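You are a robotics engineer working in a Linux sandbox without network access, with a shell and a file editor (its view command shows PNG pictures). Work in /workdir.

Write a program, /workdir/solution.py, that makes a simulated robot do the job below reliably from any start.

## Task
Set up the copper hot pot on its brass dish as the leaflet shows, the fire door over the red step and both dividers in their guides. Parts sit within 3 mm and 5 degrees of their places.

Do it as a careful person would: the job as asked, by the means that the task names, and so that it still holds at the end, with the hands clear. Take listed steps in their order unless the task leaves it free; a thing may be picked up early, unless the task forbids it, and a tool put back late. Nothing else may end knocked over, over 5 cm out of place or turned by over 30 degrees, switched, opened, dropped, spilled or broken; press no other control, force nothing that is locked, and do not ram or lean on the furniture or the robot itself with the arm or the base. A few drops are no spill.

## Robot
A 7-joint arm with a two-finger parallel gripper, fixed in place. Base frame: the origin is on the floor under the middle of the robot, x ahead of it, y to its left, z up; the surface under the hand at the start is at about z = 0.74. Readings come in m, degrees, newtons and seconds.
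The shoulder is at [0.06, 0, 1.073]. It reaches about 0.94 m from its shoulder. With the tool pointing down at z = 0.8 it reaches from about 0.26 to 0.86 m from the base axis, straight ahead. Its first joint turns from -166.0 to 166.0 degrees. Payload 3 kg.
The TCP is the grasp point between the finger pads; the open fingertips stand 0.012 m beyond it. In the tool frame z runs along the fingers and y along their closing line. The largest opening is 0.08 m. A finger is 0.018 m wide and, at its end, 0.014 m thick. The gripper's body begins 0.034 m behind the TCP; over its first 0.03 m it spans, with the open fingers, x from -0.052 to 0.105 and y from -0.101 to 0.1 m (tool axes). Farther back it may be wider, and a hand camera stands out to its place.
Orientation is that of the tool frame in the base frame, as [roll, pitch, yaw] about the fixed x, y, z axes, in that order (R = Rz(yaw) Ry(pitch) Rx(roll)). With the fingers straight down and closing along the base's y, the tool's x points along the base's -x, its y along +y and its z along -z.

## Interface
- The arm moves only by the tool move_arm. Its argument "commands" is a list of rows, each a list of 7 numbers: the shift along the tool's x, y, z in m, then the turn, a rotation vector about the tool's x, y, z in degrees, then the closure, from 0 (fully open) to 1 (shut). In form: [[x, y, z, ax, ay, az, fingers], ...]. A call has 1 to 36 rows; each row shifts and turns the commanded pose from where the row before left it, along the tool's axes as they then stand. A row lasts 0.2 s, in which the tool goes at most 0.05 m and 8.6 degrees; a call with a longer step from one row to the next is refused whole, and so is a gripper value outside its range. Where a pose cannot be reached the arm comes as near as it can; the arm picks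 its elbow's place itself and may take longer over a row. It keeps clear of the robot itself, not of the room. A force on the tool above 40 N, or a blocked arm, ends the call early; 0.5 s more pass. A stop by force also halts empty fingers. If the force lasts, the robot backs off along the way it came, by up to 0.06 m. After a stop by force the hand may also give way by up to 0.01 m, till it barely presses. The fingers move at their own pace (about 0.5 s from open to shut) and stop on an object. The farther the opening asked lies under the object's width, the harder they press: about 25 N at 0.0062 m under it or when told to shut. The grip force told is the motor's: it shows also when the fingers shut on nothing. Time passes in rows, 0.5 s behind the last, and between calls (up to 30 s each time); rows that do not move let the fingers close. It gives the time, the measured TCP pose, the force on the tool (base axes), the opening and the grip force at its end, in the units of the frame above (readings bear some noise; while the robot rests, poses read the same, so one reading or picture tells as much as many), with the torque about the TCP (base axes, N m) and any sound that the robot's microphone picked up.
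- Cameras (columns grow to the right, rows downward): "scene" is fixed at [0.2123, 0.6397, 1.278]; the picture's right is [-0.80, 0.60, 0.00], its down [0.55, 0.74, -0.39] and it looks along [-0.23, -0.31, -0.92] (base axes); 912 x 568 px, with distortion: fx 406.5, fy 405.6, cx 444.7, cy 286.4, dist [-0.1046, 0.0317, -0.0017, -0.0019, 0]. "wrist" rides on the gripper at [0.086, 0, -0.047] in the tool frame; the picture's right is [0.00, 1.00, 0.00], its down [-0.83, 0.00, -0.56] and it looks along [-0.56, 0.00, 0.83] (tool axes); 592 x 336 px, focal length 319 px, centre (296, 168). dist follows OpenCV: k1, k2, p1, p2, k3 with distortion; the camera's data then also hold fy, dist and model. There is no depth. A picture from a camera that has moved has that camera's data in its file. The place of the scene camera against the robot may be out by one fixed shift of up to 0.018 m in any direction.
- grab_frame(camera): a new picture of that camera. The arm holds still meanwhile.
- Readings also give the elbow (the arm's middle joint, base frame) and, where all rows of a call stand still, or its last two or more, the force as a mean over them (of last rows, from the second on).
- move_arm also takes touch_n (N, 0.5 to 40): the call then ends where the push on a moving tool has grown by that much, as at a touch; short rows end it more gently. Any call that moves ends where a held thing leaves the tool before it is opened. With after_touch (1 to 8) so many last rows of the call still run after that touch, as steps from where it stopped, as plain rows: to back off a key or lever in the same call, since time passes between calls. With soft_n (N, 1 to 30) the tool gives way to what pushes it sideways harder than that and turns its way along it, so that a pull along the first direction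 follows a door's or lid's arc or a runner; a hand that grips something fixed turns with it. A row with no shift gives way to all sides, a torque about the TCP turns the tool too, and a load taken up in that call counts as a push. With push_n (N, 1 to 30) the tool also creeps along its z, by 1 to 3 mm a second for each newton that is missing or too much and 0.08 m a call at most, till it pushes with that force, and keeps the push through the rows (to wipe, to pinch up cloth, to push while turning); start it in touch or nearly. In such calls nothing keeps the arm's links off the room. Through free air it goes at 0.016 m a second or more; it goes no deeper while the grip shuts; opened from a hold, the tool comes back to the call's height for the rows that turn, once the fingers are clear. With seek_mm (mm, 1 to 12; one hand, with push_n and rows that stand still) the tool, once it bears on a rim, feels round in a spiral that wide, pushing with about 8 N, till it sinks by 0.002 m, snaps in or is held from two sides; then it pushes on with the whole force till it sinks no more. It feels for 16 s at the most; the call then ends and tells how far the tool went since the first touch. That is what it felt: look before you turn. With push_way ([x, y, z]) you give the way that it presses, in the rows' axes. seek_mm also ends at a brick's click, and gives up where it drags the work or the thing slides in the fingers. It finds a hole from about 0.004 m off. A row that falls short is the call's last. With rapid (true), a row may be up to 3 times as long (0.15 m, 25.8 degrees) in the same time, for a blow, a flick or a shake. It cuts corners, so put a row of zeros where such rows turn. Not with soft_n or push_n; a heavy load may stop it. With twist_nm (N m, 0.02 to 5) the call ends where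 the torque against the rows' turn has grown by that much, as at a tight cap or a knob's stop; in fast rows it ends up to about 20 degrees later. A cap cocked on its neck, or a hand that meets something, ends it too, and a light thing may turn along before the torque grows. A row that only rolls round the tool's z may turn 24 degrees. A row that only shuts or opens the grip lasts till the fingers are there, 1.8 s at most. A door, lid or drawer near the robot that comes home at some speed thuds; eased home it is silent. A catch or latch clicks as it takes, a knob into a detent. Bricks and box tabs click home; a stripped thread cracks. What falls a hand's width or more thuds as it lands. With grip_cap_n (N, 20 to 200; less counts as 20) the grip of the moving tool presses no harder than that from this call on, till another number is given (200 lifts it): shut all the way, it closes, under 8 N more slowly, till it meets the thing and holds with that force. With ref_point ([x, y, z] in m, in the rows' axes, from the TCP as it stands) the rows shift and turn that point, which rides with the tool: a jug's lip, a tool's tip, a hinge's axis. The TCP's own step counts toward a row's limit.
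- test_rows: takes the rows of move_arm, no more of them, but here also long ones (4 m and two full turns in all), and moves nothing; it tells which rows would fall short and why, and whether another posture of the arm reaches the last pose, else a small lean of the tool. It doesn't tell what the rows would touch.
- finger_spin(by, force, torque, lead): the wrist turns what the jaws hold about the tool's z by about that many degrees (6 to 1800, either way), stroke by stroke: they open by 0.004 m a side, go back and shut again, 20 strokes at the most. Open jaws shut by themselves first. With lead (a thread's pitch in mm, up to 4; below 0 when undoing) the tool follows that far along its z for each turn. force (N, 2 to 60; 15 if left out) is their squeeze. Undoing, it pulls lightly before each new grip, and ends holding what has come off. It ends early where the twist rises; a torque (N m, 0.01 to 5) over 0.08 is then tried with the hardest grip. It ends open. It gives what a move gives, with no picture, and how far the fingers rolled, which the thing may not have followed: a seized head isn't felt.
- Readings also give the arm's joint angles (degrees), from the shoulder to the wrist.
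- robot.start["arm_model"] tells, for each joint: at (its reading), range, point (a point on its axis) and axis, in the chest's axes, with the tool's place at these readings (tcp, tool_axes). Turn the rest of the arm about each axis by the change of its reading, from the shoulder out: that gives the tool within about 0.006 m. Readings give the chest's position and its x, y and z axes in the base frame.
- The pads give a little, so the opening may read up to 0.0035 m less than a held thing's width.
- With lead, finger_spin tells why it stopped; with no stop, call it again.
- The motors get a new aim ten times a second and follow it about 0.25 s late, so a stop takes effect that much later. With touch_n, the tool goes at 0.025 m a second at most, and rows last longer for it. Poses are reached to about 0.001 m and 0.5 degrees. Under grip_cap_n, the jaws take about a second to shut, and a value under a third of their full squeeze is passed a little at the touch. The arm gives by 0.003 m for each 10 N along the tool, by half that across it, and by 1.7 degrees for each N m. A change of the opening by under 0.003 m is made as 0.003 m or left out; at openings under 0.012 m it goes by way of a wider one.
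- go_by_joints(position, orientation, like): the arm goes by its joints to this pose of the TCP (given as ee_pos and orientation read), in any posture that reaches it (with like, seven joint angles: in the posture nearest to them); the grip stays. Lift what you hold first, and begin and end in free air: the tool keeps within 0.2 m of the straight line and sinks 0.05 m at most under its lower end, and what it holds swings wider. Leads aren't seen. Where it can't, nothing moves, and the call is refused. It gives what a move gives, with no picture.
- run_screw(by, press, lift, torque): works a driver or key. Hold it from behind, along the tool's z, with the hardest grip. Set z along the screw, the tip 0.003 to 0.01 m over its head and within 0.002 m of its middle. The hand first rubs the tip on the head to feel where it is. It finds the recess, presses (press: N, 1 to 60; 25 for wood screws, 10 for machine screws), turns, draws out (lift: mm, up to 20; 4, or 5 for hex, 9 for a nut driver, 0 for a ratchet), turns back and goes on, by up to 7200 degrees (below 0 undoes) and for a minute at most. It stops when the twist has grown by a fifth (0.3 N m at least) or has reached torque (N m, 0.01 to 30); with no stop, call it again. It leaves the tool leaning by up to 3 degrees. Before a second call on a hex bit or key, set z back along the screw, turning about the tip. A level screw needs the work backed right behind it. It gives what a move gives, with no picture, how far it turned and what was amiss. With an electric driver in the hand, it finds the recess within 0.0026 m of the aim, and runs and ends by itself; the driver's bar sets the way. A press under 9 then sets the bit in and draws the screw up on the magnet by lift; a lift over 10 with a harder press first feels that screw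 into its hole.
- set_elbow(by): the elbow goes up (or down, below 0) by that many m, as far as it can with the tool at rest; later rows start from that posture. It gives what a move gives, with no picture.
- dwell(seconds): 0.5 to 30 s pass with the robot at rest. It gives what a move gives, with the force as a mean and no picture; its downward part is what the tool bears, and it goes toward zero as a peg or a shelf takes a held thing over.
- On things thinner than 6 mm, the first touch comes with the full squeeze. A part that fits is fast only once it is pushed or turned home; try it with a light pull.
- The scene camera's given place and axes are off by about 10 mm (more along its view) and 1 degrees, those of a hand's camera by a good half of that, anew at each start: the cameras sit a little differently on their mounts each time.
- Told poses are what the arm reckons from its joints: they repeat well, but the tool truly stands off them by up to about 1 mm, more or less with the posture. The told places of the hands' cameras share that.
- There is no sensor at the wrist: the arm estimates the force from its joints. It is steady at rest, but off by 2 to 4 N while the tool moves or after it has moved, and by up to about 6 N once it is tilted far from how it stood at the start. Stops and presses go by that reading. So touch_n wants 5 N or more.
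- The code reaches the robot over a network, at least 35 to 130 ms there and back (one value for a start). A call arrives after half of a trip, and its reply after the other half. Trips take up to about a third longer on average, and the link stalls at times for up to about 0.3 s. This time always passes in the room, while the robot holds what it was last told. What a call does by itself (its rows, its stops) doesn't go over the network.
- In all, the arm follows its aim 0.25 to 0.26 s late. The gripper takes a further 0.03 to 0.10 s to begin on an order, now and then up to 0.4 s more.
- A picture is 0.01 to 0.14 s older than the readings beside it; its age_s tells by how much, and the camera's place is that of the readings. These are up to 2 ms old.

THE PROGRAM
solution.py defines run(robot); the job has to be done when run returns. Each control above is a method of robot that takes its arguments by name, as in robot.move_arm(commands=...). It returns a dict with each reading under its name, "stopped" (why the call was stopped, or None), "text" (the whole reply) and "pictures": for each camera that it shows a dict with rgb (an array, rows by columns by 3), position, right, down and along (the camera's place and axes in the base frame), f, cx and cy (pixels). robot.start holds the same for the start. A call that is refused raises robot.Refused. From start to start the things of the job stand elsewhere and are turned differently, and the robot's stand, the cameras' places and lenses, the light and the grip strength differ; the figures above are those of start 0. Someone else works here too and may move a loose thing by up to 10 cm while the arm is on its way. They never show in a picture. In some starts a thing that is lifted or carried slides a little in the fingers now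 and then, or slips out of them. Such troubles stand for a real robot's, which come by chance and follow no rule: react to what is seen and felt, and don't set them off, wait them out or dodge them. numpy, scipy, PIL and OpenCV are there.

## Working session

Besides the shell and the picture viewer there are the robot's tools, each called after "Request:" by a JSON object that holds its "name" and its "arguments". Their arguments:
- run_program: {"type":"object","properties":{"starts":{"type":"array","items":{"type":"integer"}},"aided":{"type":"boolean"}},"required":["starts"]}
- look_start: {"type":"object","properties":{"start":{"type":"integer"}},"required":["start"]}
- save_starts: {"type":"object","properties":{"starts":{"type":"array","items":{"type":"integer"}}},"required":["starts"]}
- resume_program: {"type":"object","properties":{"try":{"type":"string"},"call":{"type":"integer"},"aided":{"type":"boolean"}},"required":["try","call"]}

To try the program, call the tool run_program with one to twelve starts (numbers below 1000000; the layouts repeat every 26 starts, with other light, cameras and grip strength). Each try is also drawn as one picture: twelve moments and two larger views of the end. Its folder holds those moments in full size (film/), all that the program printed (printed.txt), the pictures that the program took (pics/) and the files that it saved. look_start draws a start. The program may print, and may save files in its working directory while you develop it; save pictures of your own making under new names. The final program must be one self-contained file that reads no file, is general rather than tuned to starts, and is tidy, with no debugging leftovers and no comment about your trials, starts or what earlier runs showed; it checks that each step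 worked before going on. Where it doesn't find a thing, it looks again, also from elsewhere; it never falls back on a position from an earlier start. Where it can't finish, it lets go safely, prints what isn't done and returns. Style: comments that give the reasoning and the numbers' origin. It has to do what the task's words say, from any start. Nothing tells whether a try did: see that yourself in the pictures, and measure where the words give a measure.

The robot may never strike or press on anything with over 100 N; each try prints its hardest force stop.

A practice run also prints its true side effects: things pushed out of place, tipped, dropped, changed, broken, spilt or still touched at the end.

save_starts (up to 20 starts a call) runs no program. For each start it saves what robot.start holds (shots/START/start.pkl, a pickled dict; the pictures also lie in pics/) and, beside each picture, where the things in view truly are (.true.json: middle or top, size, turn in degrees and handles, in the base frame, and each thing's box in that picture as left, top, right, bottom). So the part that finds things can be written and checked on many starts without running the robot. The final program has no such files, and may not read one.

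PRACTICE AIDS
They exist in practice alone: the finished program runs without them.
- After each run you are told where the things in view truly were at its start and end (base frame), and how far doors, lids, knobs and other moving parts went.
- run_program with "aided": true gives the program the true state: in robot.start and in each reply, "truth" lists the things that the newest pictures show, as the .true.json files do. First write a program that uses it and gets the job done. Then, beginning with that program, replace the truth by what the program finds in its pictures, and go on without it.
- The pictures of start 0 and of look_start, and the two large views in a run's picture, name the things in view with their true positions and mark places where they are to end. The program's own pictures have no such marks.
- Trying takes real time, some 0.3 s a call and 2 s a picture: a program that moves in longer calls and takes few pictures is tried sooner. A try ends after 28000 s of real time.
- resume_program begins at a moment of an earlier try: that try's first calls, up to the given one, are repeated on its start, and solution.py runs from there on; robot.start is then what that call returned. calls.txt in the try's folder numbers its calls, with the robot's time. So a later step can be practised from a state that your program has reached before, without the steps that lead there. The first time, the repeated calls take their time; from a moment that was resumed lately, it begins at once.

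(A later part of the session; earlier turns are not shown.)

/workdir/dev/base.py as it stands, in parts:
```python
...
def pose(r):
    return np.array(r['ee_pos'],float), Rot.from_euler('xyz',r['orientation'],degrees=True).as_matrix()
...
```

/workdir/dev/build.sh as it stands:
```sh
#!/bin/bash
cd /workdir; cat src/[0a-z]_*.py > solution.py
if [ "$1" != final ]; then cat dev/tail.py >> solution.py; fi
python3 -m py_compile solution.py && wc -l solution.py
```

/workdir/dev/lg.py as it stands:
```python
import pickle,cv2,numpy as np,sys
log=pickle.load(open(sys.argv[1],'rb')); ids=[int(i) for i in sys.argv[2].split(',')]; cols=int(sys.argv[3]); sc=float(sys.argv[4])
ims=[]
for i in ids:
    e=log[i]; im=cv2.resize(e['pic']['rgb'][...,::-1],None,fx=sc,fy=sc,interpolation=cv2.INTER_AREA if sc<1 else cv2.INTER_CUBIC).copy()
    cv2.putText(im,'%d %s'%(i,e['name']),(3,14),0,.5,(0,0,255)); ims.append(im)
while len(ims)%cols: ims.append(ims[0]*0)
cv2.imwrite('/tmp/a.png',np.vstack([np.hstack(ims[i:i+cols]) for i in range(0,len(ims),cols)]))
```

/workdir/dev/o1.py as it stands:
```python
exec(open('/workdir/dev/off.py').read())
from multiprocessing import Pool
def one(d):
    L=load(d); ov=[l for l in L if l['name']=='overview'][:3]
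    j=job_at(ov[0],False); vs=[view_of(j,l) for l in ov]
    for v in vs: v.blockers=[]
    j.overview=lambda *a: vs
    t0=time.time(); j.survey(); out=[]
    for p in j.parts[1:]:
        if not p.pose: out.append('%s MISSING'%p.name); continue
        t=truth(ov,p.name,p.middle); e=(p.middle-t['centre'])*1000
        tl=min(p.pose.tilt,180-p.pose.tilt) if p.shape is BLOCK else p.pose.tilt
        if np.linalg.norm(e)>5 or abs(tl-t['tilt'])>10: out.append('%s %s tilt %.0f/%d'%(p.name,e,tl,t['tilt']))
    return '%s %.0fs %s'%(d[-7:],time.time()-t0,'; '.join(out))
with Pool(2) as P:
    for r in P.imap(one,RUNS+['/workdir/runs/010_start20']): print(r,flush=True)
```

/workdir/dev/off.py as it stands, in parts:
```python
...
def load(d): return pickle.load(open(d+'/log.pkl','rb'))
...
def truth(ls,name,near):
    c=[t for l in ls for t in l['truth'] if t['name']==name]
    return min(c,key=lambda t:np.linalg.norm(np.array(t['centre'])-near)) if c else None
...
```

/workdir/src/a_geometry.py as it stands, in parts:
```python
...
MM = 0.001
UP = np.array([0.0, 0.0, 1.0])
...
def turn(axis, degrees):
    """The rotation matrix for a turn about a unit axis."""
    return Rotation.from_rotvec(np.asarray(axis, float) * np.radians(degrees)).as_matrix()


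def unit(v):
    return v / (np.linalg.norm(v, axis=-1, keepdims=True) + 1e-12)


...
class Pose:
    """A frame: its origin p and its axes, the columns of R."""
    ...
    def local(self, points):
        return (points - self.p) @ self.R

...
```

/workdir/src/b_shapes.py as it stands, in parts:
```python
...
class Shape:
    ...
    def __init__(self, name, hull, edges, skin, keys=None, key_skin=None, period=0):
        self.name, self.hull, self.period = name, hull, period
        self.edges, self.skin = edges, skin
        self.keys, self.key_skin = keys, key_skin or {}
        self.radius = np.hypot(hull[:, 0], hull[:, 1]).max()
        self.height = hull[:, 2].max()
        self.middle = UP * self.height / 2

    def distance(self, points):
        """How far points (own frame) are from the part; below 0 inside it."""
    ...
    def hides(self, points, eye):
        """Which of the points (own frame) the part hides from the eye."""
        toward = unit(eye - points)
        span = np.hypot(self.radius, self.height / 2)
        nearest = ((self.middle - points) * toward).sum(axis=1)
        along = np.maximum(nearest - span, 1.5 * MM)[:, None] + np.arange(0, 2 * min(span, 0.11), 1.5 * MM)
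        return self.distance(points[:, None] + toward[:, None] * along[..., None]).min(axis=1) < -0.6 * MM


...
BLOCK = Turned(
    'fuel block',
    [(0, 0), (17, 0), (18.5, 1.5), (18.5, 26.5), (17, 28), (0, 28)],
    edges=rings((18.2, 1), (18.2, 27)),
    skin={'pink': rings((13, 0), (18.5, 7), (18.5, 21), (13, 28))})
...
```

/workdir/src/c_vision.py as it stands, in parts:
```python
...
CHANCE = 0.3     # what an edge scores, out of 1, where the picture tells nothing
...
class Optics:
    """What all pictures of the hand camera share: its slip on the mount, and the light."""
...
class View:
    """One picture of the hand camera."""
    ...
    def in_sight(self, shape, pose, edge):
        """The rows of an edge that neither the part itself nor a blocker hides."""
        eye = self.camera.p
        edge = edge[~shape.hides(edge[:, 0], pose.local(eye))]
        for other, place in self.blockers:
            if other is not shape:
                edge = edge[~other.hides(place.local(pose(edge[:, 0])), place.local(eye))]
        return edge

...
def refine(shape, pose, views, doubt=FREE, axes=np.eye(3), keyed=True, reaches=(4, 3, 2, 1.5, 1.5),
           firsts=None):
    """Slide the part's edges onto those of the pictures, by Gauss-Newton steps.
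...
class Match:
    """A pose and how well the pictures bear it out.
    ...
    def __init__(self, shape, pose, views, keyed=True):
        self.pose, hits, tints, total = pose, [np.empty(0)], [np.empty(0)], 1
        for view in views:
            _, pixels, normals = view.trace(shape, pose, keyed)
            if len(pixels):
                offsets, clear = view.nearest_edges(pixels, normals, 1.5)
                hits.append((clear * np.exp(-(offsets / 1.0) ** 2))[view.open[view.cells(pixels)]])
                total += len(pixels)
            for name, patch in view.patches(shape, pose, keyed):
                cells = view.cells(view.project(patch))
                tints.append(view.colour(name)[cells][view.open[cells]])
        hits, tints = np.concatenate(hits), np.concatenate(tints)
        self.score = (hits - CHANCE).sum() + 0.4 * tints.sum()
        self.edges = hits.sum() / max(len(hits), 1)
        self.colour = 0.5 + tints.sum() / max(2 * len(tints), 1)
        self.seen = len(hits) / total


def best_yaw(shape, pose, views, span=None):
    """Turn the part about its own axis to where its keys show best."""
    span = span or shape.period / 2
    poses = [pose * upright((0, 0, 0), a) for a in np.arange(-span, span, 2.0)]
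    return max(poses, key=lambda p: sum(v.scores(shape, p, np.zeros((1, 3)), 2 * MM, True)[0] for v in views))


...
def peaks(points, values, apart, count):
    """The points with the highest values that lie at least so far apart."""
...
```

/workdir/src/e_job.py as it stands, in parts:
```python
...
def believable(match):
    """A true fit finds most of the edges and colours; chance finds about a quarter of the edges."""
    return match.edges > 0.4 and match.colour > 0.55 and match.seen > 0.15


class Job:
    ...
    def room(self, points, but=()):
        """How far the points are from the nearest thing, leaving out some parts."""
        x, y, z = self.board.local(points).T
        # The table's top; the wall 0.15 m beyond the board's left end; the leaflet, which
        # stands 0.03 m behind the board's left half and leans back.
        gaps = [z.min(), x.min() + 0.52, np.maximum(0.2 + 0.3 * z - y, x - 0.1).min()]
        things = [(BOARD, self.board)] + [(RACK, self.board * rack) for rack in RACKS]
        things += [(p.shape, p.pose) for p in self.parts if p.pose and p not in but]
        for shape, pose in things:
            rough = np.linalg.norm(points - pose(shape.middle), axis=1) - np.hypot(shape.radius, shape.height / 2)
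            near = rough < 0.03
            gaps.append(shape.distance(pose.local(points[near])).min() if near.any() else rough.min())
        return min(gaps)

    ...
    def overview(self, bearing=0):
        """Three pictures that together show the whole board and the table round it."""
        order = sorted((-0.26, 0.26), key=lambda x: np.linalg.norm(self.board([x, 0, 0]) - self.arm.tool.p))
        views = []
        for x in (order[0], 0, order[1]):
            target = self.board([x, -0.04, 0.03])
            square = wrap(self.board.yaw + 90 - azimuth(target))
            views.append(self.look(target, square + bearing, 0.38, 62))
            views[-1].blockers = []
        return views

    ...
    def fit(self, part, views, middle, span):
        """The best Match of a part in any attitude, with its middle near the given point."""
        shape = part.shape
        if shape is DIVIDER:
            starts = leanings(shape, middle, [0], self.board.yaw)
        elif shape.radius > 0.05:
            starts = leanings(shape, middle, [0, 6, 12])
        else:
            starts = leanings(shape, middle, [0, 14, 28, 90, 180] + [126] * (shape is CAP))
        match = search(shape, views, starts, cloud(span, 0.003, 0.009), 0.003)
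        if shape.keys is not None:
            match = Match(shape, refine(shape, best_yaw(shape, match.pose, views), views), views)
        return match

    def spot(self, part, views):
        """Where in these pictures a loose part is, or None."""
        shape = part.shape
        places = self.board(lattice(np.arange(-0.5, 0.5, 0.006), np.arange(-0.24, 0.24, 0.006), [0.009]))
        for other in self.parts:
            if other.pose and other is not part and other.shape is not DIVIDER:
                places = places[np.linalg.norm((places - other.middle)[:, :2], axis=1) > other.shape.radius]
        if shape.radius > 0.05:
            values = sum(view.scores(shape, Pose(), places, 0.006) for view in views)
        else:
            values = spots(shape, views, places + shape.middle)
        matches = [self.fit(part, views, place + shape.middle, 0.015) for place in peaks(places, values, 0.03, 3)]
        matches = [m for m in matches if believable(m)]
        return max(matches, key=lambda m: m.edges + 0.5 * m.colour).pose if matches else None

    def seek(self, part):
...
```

```bash
cd /workdir && python3 - <<'E'
exec(open('/workdir/dev/off.py').read())
for d,n in (('011_start30','fire stand'),('012_start45','copper pot')):
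    L=load('/workdir/runs/'+d)
    for i,l in enumerate(L):
        t=truth([l],n,0)
        if t and i>7:
            tool=View(l['pic'],.08,Optics()).tool
            print(d[-2:],i,l['part'],np.round(t['centre'],3).tolist(),'tcp-rel',(tool.p-t['centre'])*1000)
E
python3 - <<'E'
import re
s=open('/workdir/src/c_vision.py').read()
s=s.replace("""        for other, place in self.blockers:
            if other is not shape:
                edge = edge[~other.hides(place.local(pose(edge[:, 0])), place.local(eye))]
""","""        middle = pose(shape.middle)
        for other, place in self.blockers:
            aside = np.cross(place(other.middle) - eye, unit(middle - eye))
            if other is not shape and np.linalg.norm(aside) < other.span + shape.span:
                edge = edge[~other.hides(place.local(pose(edge[:, 0])), place.local(eye))]
""")
open('/workdir/src/c_vision.py','w').write(s)
s=open('/workdir/src/b_shapes.py').read()
s=s.replace("""        self.middle = UP * self.height / 2
""","""        self.middle = UP * self.height / 2
        self.span = np.hypot(self.radius, self.height / 2)   # of a ball that holds it
""")
s=s.replace("""        span = np.hypot(self.radius, self.height / 2)
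        nearest = ((self.middle - points) * toward).sum(axis=1)
        along = np.maximum(nearest - span, 1.5 * MM)[:, None] + np.arange(0, 2 * min(span, 0.11), 1.5 * MM)
""","""        nearest = ((self.middle - points) * toward).sum(axis=1)
        along = np.maximum(nearest - self.span, 1.5 * MM)[:, None] + np.arange(0, 2 * min(self.span, 0.11), 1.5 * MM)
""")
open('/workdir/src/b_shapes.py','w').write(s)
s=open('/workdir/src/e_job.py').read()
s=s.replace("- np.hypot(shape.radius, shape.height / 2)","- shape.span")
s=s.replace("""        matches = [self.fit(part, views, place + shape.middle, 0.015) for place in peaks(places, values, 0.03, 3)]
        matches = [m for m in matches if believable(m)]
        return max(matches, key=lambda m: m.edges + 0.5 * m.colour).pose if matches else None
""","""        for view in views:
            view.blockers = [(p.shape, p.pose) for p in self.parts if p.pose and p is not part]
        matches = []
        for place in peaks(places, values, 0.03, 8):
            match = self.fit(part, views, place + shape.middle, 0.015)
            if believable(match):
                matches.append(match)
                if match.edges > 0.55:
                    break
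        return max(matches, key=lambda m: (m.edges - CHANCE) * m.seen ** 0.5).pose if matches else None
""")
s=s.replace("""            match = Match(shape, refine(shape, best_yaw(shape, match.pose, views), views), views)
        return match
""","""            match = Match(shape, refine(shape, best_yaw(shape, match.pose, views), views), views)
        if shape is BLOCK and match.pose.tilt > 90:
            match.pose *= Pose(shape.height * UP, turn([1, 0, 0], 180))
        return match
""")
s=s.replace("self.board([x, -0.04, 0.03])","self.board([x, -0.065, 0.03])")
open('/workdir/src/e_job.py','w').write(s)
E
python3 dev/o1.py | tr '\n' '|'
```

```text
30 8  [0.2, 0.591, 0.78] tcp-rel [  73.6 -109.   270.2]
30 9 fire stand [0.2, 0.591, 0.78] tcp-rel [ 22.9 -18.4 122.4]
30 10 fire stand [0.2, 0.591, 0.78] tcp-rel [-18.4 -23.6 122.9]
30 11 fuel block [0.207, 0.67, 0.771] tcp-rel [  39.3 -200.8   87.4]
30 12 fuel block [0.207, 0.67, 0.771] tcp-rel [  50.4 -201.4   87.7]
30 13 copper pot [0.207, 0.67, 0.771] tcp-rel [ 260.  -105.4  188.7]
30 14 copper pot [0.207, 0.67, 0.771] tcp-rel [188.7 -89.9 189.3]
30 15 fuel holder [0.207, 0.67, 0.771] tcp-rel [ 140.2 -177.8   88.8]
30 16 fuel holder [0.207, 0.67, 0.771] tcp-rel [ 155.4 -181.2   88.4]
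30 17 damper cap [0.207, 0.67, 0.771] tcp-rel [ 276.4 -439.3   90.5]
30 18 damper cap [0.207, 0.67, 0.771] tcp-rel [ 266.1 -429.7   89.8]
30 19 burner ring [0.207, 0.67, 0.771] tcp-rel [ 420.3 -395.8   93.6]
30 20 burner ring [0.207, 0.67, 0.771] tcp-rel [ 434.6 -410.7   93.4]
30 21 flue pipe [0.207, 0.67, 0.771] tcp-rel [ 369.5 -528.   107.1]
30 22 flue pipe [0.207, 0.67, 0.771] tcp-rel [ 361.2 -516.6  106.1]
30 23 broth divider [0.207, 0.67, 0.771] tcp-rel [ 418.6 -513.7  100.6]
30 24 broth divider [0.207, 0.67, 0.771] tcp-rel [ 429.9 -529.2  100.2]
30 25 broth divider [0.207, 0.67, 0.771] tcp-rel [ 483.  -583.8  100.2]
30 26 broth divider [0.207, 0.67, 0.771] tcp-rel [ 475.8 -568.8  100. ]
30 27 ring lid [0.207, 0.67, 0.771] tcp-rel [ 555.2 -449.7  151.9]
30 28 ring lid [0.207, 0.67, 0.771] tcp-rel [ 597.7 -507.4  151.5]
45 8  [0.262, 0.786, 0.803] tcp-rel [  18.7 -308.9  244.1]
45 9  [0.262, 0.786, 0.803] tcp-rel [ 205.  -491.8  243.8]
45 10 fire stand [0.262, 0.786, 0.803] tcp-rel [-239.1  -41.2   95.3]
45 11 fire stand [0.262, 0.786, 0.803] tcp-rel [-276.4  -56.5   98.1]
45 12 fuel holder [0.262, 0.786, 0.803] tcp-rel [-164.2 -132.9   56.7]
45 13 fuel holder [0.262, 0.786, 0.803] tcp-rel [-148.  -128.5   56.1]
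45 14 copper pot [0.209, 0.776, 0.803] tcp-rel [ 92.  -28.  154.8]
45 15 copper pot [0.209, 0.776, 0.803] tcp-rel [ 19.1 -30.6 157.1]
45 16 fuel block [0.209, 0.776, 0.803] tcp-rel [  30.8 -238.2   55.2]
45 17 fuel block [0.209, 0.776, 0.803] tcp-rel [  42.9 -237.3   55. ]
45 18 burner ring [0.209, 0.776, 0.803] tcp-rel [ 101.3 -275.4   61.3]
45 19 burner ring [0.209, 0.776, 0.803] tcp-rel [  81.3 -273.3   61.3]
45 20 damper cap [0.209, 0.776, 0.803] tcp-rel [  47.8 -355.    49.4]
45 21 damper cap [0.209, 0.776, 0.803] tcp-rel [  62.4 -355.6   49.5]
45 22 flue pipe [0.209, 0.776, 0.803] tcp-rel [ 283.  -315.3   73.9]
45 23 flue pipe [0.209, 0.776, 0.803] tcp-rel [ 270.7 -308.9   74. ]
45 24 broth divider [0.209, 0.776, 0.803] tcp-rel [ 239.7 -448.4   68.2]
45 25 broth divider [0.209, 0.776, 0.803] tcp-rel [ 255.5 -456.4   68.4]
45 26 ring lid [0.209, 0.776, 0.803] tcp-rel [ 476.9 -376.9  120.1]
45 27 ring lid [0.209, 0.776, 0.803] tcp-rel [ 418.7 -336.6  118.8]
45 28 broth divider [0.209, 0.776, 0.803] tcp-rel [ 296.4 -503.3   68.2]
45 29 broth divider [0.209, 0.776, 0.803] tcp-rel [ 310.3 -513.1   68.4]
start26 12s |start27 11s |start28 15s burner ring [ -7.9 394.9   2.8] tilt 92/0|start29 16s |start30 11s |start31 12s |start32 18s |start33 42s |start34 16s |start35 13s |start36 12s |start37 11s |start38 12s |start40 15s |start41 14s |start42 10s |start43 15s |start44 15s |start45 13s |start47 10s |start48 15s |start49 21s |start50 10s |start51 13s |start20 11s |
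```

```bash
cd /workdir && python3 - <<'E'
s=open('/workdir/src/e_job.py').read()
s=s.replace("if match.edges > 0.55:","if (match.edges - CHANCE) * match.seen ** 0.5 > 0.25:")
open('/workdir/src/e_job.py','w').write(s)
E
dev/build.sh
```

```text
1285 solution.py
```

Request:
{"name": "run_program", "arguments": {"starts": [46,39], "aided": true}}

```text
start 46: the program ran to its end; ended at 456 s after 230 calls; force stops 0; side effects: none; picture: runs/013_start46/film.png
truly, at the start (base frame, m): fuel holder middle [0.214, 0.532, 0.763], turned 50.0 degrees; fuel block middle [0.279, 0.506, 0.766], turned -45.0 degrees; burner ring middle [0.337, 0.448, 0.765], turned -45.0 degrees; fire stand middle [0.127, 0.634, 0.783], turned 175.0 degrees; copper pot middle [0.32, 0.726, 0.803], turned -53.0 degrees; broth divider middle [0.532, 0.26, 0.774], turned -45.0 degrees; broth divider middle [0.588, 0.204, 0.774], turned -45.0 degrees; ring lid middle [0.712, 0.387, 0.77], turned -9.0 degrees; flue pipe middle [0.464, 0.356, 0.783], turned -125.0 degrees; damper cap middle [0.383, 0.346, 0.766], turned -136.0 degrees
truly, at the end (base frame, m): fuel holder middle [0.482, 0.537, 0.768], turned 28.0 degrees; fuel block middle [0.481, 0.536, 0.775], turned -61.0 degrees; burner ring middle [0.482, 0.538, 0.784], turned -44.0 degrees; fire stand middle [0.482, 0.537, 0.788], turned -45.0 degrees; copper pot middle [0.483, 0.538, 0.862], turned -45.0 degrees; broth divider middle [0.445, 0.499, 0.845], turned -45.0 degrees; broth divider middle [0.522, 0.577, 0.845], turned -45.0 degrees; ring lid middle [0.712, 0.387, 0.77], turned -9.0 degrees; flue pipe middle [0.464, 0.356, 0.783], turned -125.0 degrees; damper cap middle [0.383, 0.346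, 0.766], turned -136.0 degrees; brass dish middle [0.482, 0.536, 0.76], turned -45.0 degrees; bamboo board middle [0.45, 0.504, 0.752], turned -45.0 degrees; hot pot leaflet middle [0.548, 0.876, 0.873], turned -50.0 degrees
uched True gap 0.2 short 0 lean 0 bearing 140 [0.5, -0.1, -1.2]
   confirm  fire stand    err [-0.  -0.1 -1. ] tilt 0.0/0 yaw -45.3/-45.0
   true place [-0.7  0.5  5. ]
== copper pot  call 126 pic 44 t=252
   locate   copper pot    err [ 0.   0.4 -0.7] tilt 0.1/0 yaw -52.5/-53.0 e0.83 c0.83 s1.00
   hold0    copper pot    err [ 0.   0.8 -0.4] tilt 0.2/0 yaw -44.7/-45.0
   hold     copper pot    err [ 0.2  0.1 -0.2] tilt 0.3/0 yaw -44.7/-45.0 e0.66 c0.93 s0.42
   seat: touched True gap 0.5 short 0 lean 0 bearing 53 [1.4, 0.0, -5.8]
   confirm  copper pot    err [ 0.2  0.1 -1. ] tilt 0.0/0 yaw -45.1/-45.0
   true place [-0.7  0.5 59. ]
== broth divider  call 144 pic 49 t=286
   locate   broth divider err [-0.3  0.4 -1.5] tilt 0.3/0 yaw -45.3/-45.0 e0.67 c0.99 s0.99
   hold0    broth divider err [ 0.1  0.4 -2. ] tilt 0.2/0 yaw -45.3/-45.0
   hold     broth divider err [ 2.2  2.7 -2.7] tilt 0.3/0 yaw -45.3/-45.0 e0.74 c0.50 s0.50
   seat: touched True gap -0.4 short 0 lean 0 bearing -8 [0.5, 1.5, 0.0]
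   confirm  broth divider err [ 1.4  1.8 -1. ] tilt 0.0/0 yaw -45.0/-45.0
   true place [ -1.1 -53.3  71. ]
== broth divider  call 163 pic 54 t=325
   locate   broth divider err [ 0.2 -0.4 -1. ] tilt 0.8/0 yaw -45.1/-45.0 e0.69 c0.98 s0.99
   hold0    broth divider err [ 0.3  0.4 -1.1] tilt 0.2/0 yaw -45.3/-45.0
   hold     broth divider err [ 3.1  3.2 -9.6] tilt 4.3/0 yaw -45.3/-45.0 e0.75 c1.00 s0.43
   seat: touched True gap 0.3 short 0 lean 0 bearing -6 [0.4, 1.7, 1.0]
broth divider: it does not sit in its place
   locate   broth divider err [-3.  -1.8 -1.2] tilt 0.7/0 yaw -45.2/-45.0 e0.66 c0.99 s0.99
   hold0    broth divider err [-2.5 -2.  -0.9] tilt 0.1/1 yaw -45.2/-45.0
   hold     broth divider err [ 4.   4.4 -5.4] tilt 3.6/1 yaw -45.2/-45.0 e0.66 c1.00 s0.52
   seat: touched True gap 1.3 short 0 lean 0 bearing -7 [0.3, 0.2, -0.2]
broth divider: it does not sit in its place
   locate   broth divider err [-4.2 -3.5 -1.4] tilt 0.2/0 yaw -45.6/-45.0 e0.67 c0.96 s0.99
   hold0    broth divider err [-3.8 -3.2 -1.8] tilt 0.3/0 yaw -45.1/-45.0
   hold     broth divider err [ 2.   2.6 -3.5] tilt 3.6/0 yaw -45.1/-45.0 e0.71 c1.00 s0.48
   seat: touched True gap 1.8 short 0 lean 0 bearing -7 [0.9, 0.9, 0.4]
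broth divider: it does not sit in its place
   locate   broth divider err [-3.8 -2.4 -1.5] tilt 1.3/0 yaw -46.5/-45.0 e0.64 c0.96 s0.99
broth divider: it is no longer where it was
Not done: the broth divider could not be put in its place
cpu 33 s, 72 pictures

start 39: the program ran to its end; ended at 363 s after 185 calls; force stops 0; side effects: none; picture: runs/013_start39/film.png
truly, at the start (base frame, m): fuel holder middle [0.018, 0.59, 0.763], turned 8.0 degrees; fuel block middle [0.095, 0.52, 0.766], turned -74.0 degrees; burner ring middle [0.201, 0.52, 0.765], turned -124.0 degrees; fire stand middle [-0.096, 0.567, 0.783], turned 0.0 degrees; copper pot middle [-0.02, 0.741, 0.803], turned 0.0 degrees; broth divider middle [0.442, 0.56, 0.774], turned 0.0 degrees; broth divider middle [0.522, 0.56, 0.774], turned 0.0 degrees; ring lid middle [0.468, 0.784, 0.77], turned -123.0 degrees; flue pipe middle [0.403, 0.546, 0.783], turned -84.0 degrees; damper cap middle [0.286, 0.518, 0.766], turned -32.0 degrees; bamboo board middle [0.212, 0.675, 0.752], turned 0.0 degrees
truly, at the end (base frame, m): fuel holder middle [0.213, 0.72, 0.768], turned -37.0 degrees; burner ring middle [0.212, 0.721, 0.784], turned -109.0 degrees; fire stand middle [0.212, 0.72, 0.788], turned -1.0 degrees; copper pot middle [0.211, 0.72, 0.862], turned 0.0 degrees; ring lid middle [0.468, 0.784, 0.77], turned -123.0 degrees; flue pipe middle [0.403, 0.546, 0.783], turned -84.0 degrees; damper cap middle [0.286, 0.518, 0.766], turned -31.0 degrees; brass dish middle [0.212, 0.72, 0.76], turned 0.0 degrees; bamboo board middle [0.212, 0.675, 0.752], turned 0.0 degrees; yellow t-shirt middle [0.712, 0.866, 0.752], its own corners (two of the hem, then the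 upper outer ends) [[0.641, 0.741, 0.742], [0.638, 0.754, 0.752], [0.722, 0.842, 0.756], [0.738, 0.847, 0.745]], the middle of its top edge [0.783, 0.768, 0.749], 25% lying open
n 0 bearing 45 [0.7, 0.3, -1.4]
   confirm  fire stand    err [ 1.1 -0.6 -0.5] tilt 0.0/0 yaw -0.0/-1.0
   true place [-0.8  0.5  4.5]
== copper pot  call 90 pic 29 t=178
   locate   copper pot    err [ 0.9 -0.2 -0.1] tilt 0.1/0 yaw -0.1/0.0 e0.82 c0.81 s1.00
   hold0    copper pot    err [ 1.2 -0.2 -0.6] tilt 0.3/1 yaw -0.3/0.0
   hold     copper pot    err [ 1.2 -0.4 -0.2] tilt 0.4/1 yaw -0.3/0.0 e0.74 c0.93 s0.40
   seat: touched False gap 0.4 short 0 lean 0 bearing 42 [1.4, 0.3, -2.3]
   confirm  copper pot    err [ 0.8 -0.7 -0.5] tilt 0.0/0 yaw -0.3/0.0
   true place [-1.8  0.5 58.5]
== broth divider  call 108 pic 34 t=211
   locate   broth divider err [ 0.3 -0.4 -1.2] tilt 0.4/0 yaw -0.1/0.0 e0.64 c1.00 s0.99
   hold0    broth divider err [ 0.7  0.7 -1.4] tilt 0.3/1 yaw -0.6/0.0
   hold     broth divider err [ 0.7  3.1 -3.1] tilt 0.6/1 yaw -0.6/0.0 e0.78 c1.00 s0.64
   seat: touched False gap 11.5 short 12 lean 8 bearing 13 [0.1, 0.7, -1.2]
   confirm  broth divider err [  1.  -19.7  -0.5] tilt 0.0/0 yaw 1.1/0.0
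   true place [ -1.9 -53.5  70.5]
== broth divider  call 126 pic 39 t=246
   locate   broth divider err [ 0.3 -0.6 -0.9] tilt 0.3/0 yaw -0.1/0.0 e0.69 c1.00 s0.99
   hold0    broth divider err [ 0.6 -0.3 -1.7] tilt 0.3/0 yaw -0.5/0.0
   hold     broth divider err [ 0.5  3.1 -0. ] tilt 8.2/0 yaw -0.5/0.0 e0.69 c1.00 s0.37
   seat: touched True gap -0.2 short 0 lean 0 bearing 11 [0.8, -1.0, 0.3]
broth divider: it does not sit in its place
   locate   broth divider err [ 0.4 -1.  -0.5] tilt 2.0/0 yaw -0.1/0.0 e0.64 c0.97 s0.99
   hold0    broth divider err [ 1.1 -0.2 -1.1] tilt 0.1/1 yaw -0.3/0.0
   hold     broth divider err [ 1.1  4.1 -5.3] tilt 0.5/1 yaw -0.3/0.0 e0.79 c1.00 s0.42
   seat: touched False gap -0.1 short 0 lean 0 bearing 11 [-0.8, -1.3, 3.3]
   confirm  broth divider err [ 0.4 -9.3 -0.5] tilt 0.0/0 yaw -0.5/0.0
   true place [-0.7 55.5 70.5]
== ring lid  call 165 pic 49 t=322
   locate   ring lid      err [ 0.6 -1.   0.3] tilt 0.3/0 e0.87 c0.98 s1.00
ring lid: there is no room to take hold of it
   locate   ring lid      err [ 0.6 -0.9  0.1] tilt 0.3/0 e0.87 c0.98 s1.00
ring lid: there is no room to take hold of it
   locate   ring lid      err [ 0.6 -0.8  0.1] tilt 0.3/0 e0.85 c0.98 s1.00
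ring lid: there is no room to take hold of it
   locate   ring lid      err [ 0.7 -0.9  0. ] tilt 0.3/0 e0.87 c0.98 s1.00
ring lid: there is no room to take hold of it
Not done: the ring lid could not be put in its place
cpu 31 s, 57 pictures
```

```bash
cd /workdir && head -52 runs/013_start46/printed.txt | cut -c1-130; grep -E "seat|true place" runs/013_start39/printed.txt | head -8; python3 dev/lg.py runs/013_start46/log.pkl 51,52,53,57,58,59,60,62 2 1.2
```

```text
   calib    brass dish    err [ 0.2  0.1 -1. ] tilt 0.0/0 yaw -44.6/-45.0
   slip [ 1.5 -1.1 -0.9] [-0.3  0.2 -0. ]
   board [447.9 503.9 740. ] -44.9 missing []
== fuel holder  call 20 pic 10 t=42
   locate   fuel holder   err [ 0.2  0.7 -0.6] tilt 1.3/0 e0.63 c1.00 s1.00
   [call 30 t=73] STOP stopped in row 5: the held thing left the tool; the commanded pose is  at [0.2137, 0.5323, 0.8032]
fuel holder: it slipped out of the fingers
   seek, call 31 pic 13
   seek     fuel holder   err [ 0.3  0.7 -0.8] tilt 0.8/0
   locate   fuel holder   err [ 0.2  0.9 -0.8] tilt 1.4/0 e0.59 c1.00 s1.00
fuel holder: it is no longer where it was
   seek, call 48 pic 21
   seek     fuel holder   err [-0.2  0.2 -0.7] tilt 0.9/0
   locate   fuel holder   err [-0.4  0.2 -0.9] tilt 1.2/0 e0.67 c1.00 s1.00
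   hold0    fuel holder   err [-0.3  0.1 -0.4] tilt 0.4/1
   hold     fuel holder   err [ 0.1  0.9 -0.9] tilt 0.7/1 e0.61 c0.92 s0.44
   seat: touched True gap 0.7 short 0 lean 0 bearing 23 [0.9, 0.7, 0.5]
   confirm  fuel holder   err [-0.2 -0.1 -1. ] tilt 0.0/0
   true place [-0.7  0.5  5. ]
== fuel block  call 72 pic 29 t=150
   locate   fuel block    err [ 0.1 -0.4 -0.9] tilt 1.0/0 e0.81 c0.98 s0.99
   hold0    fuel block    err [ 0.1  0.2 -1.5] tilt 0.3/1
   hold     fuel block    err [ 0.2  0.7 -2.7] tilt 7.0/1 e0.81 c0.94 s0.43
   seat: touched False gap 4.3 short 4 lean 0 bearing 23 [-1.1, 2.5, 2.1]
   confirm  fuel block    err [-0.6  0.6 -2. ] tilt 0.0/0
   true place [ 0.7 -0.9  9. ]
== burner ring  call 90 pic 34 t=182
   locate   burner ring   err [ 0.2 -0.1 -1.3] tilt 0.4/0 e0.66 c0.70 s1.00
   hold0    burner ring   err [ 0.2  0.4 -1.8] tilt 0.2/1
   hold     burner ring   err [ 0.3  0.6 -2. ] tilt 1.4/1 e0.77 c0.81 s0.41
   seat: touched True gap -0.2 short 0 lean 0 bearing 24 [0.6, 0.3, 0.7]
   confirm  burner ring   err [-0.7  0.1 -1. ] tilt 0.0/0
   true place [-1.4  1.2 19. ]
== fire stand  call 108 pic 39 t=215
   locate   fire stand    err [-0.4  0.5 -0.6] tilt 0.3/0 yaw 174.4/175.0 e0.65 c0.86 s1.00
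   hold0    fire stand    err [ 0.3 -0.2 -0.4] tilt 0.1/0 yaw -45.1/-45.0
   hold     fire stand    err [ 0.9  0.3 -0.2] tilt 0.4/0 yaw -45.1/-45.0 e0.80 c0.82 s0.36
   seat: touched True gap 0.2 short 0 lean 0 bearing 140 [0.5, -0.1, -1.2]
   confirm  fire stand    err [-0.  -0.1 -1. ] tilt 0.0/0 yaw -45.3/-45.0
   true place [-0.7  0.5  5. ]
== copper pot  call 126 pic 44 t=252
   locate   copper pot    err [ 0.   0.4 -0.7] tilt 0.1/0 yaw -52.5/-53.0 e0.83 c0.83 s1.00
   hold0    copper pot    err [ 0.   0.8 -0.4] tilt 0.2/0 yaw -44.7/-45.0
   hold     copper pot    err [ 0.2  0.1 -0.2] tilt 0.3/0 yaw -44.7/-45.0 e0.66 c0.93 s0.42
   seat: touched True gap 0.5 short 0 lean 0 bearing 53 [1.4, 0.0, -5.8]
   confirm  copper pot    err [ 0.2  0.1 -1. ] tilt 0.0/0 yaw -45.1/-45.0
   true place [-0.7  0.5 59. ]
== broth divider  call 144 pic 49 t=286
   locate   broth divider err [-0.3  0.4 -1.5] tilt 0.3/0 yaw -45.3/-45.0 e0.67 c0.99 s0.99
   hold0    broth divider err [ 0.1  0.4 -2. ] tilt 0.2/0 yaw -45.3/-45.0
   hold     broth divider err [ 2.2  2.7 -2.7] tilt 0.3/0 yaw -45.3/-45.0 e0.74 c0.50 s0.50
   seat: touched True gap -0.4 short 0 lean 0 bearing -8 [0.5, 1.5, 0.0]
   seat: touched False gap -0.0 short 0 lean 16 bearing 27 [1.5, -1.1, 2.5]
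   true place [0.2 0.5 4.5]
   seat: touched False gap 3.4 short 4 lean 1 bearing 27 [2.1, -0.1, -0.9]
   true place [-0.8 -0.5  8.5]
   seat: touched True gap 0.3 short 0 lean 0 bearing 27 [0.2, -0.7, 0.3]
   true place [-0.8  1.5 18.5]
   seat: touched True gap 0.3 short 0 lean 0 bearing 45 [0.7, 0.3, -1.4]
   true place [-0.8  0.5  4.5]
```

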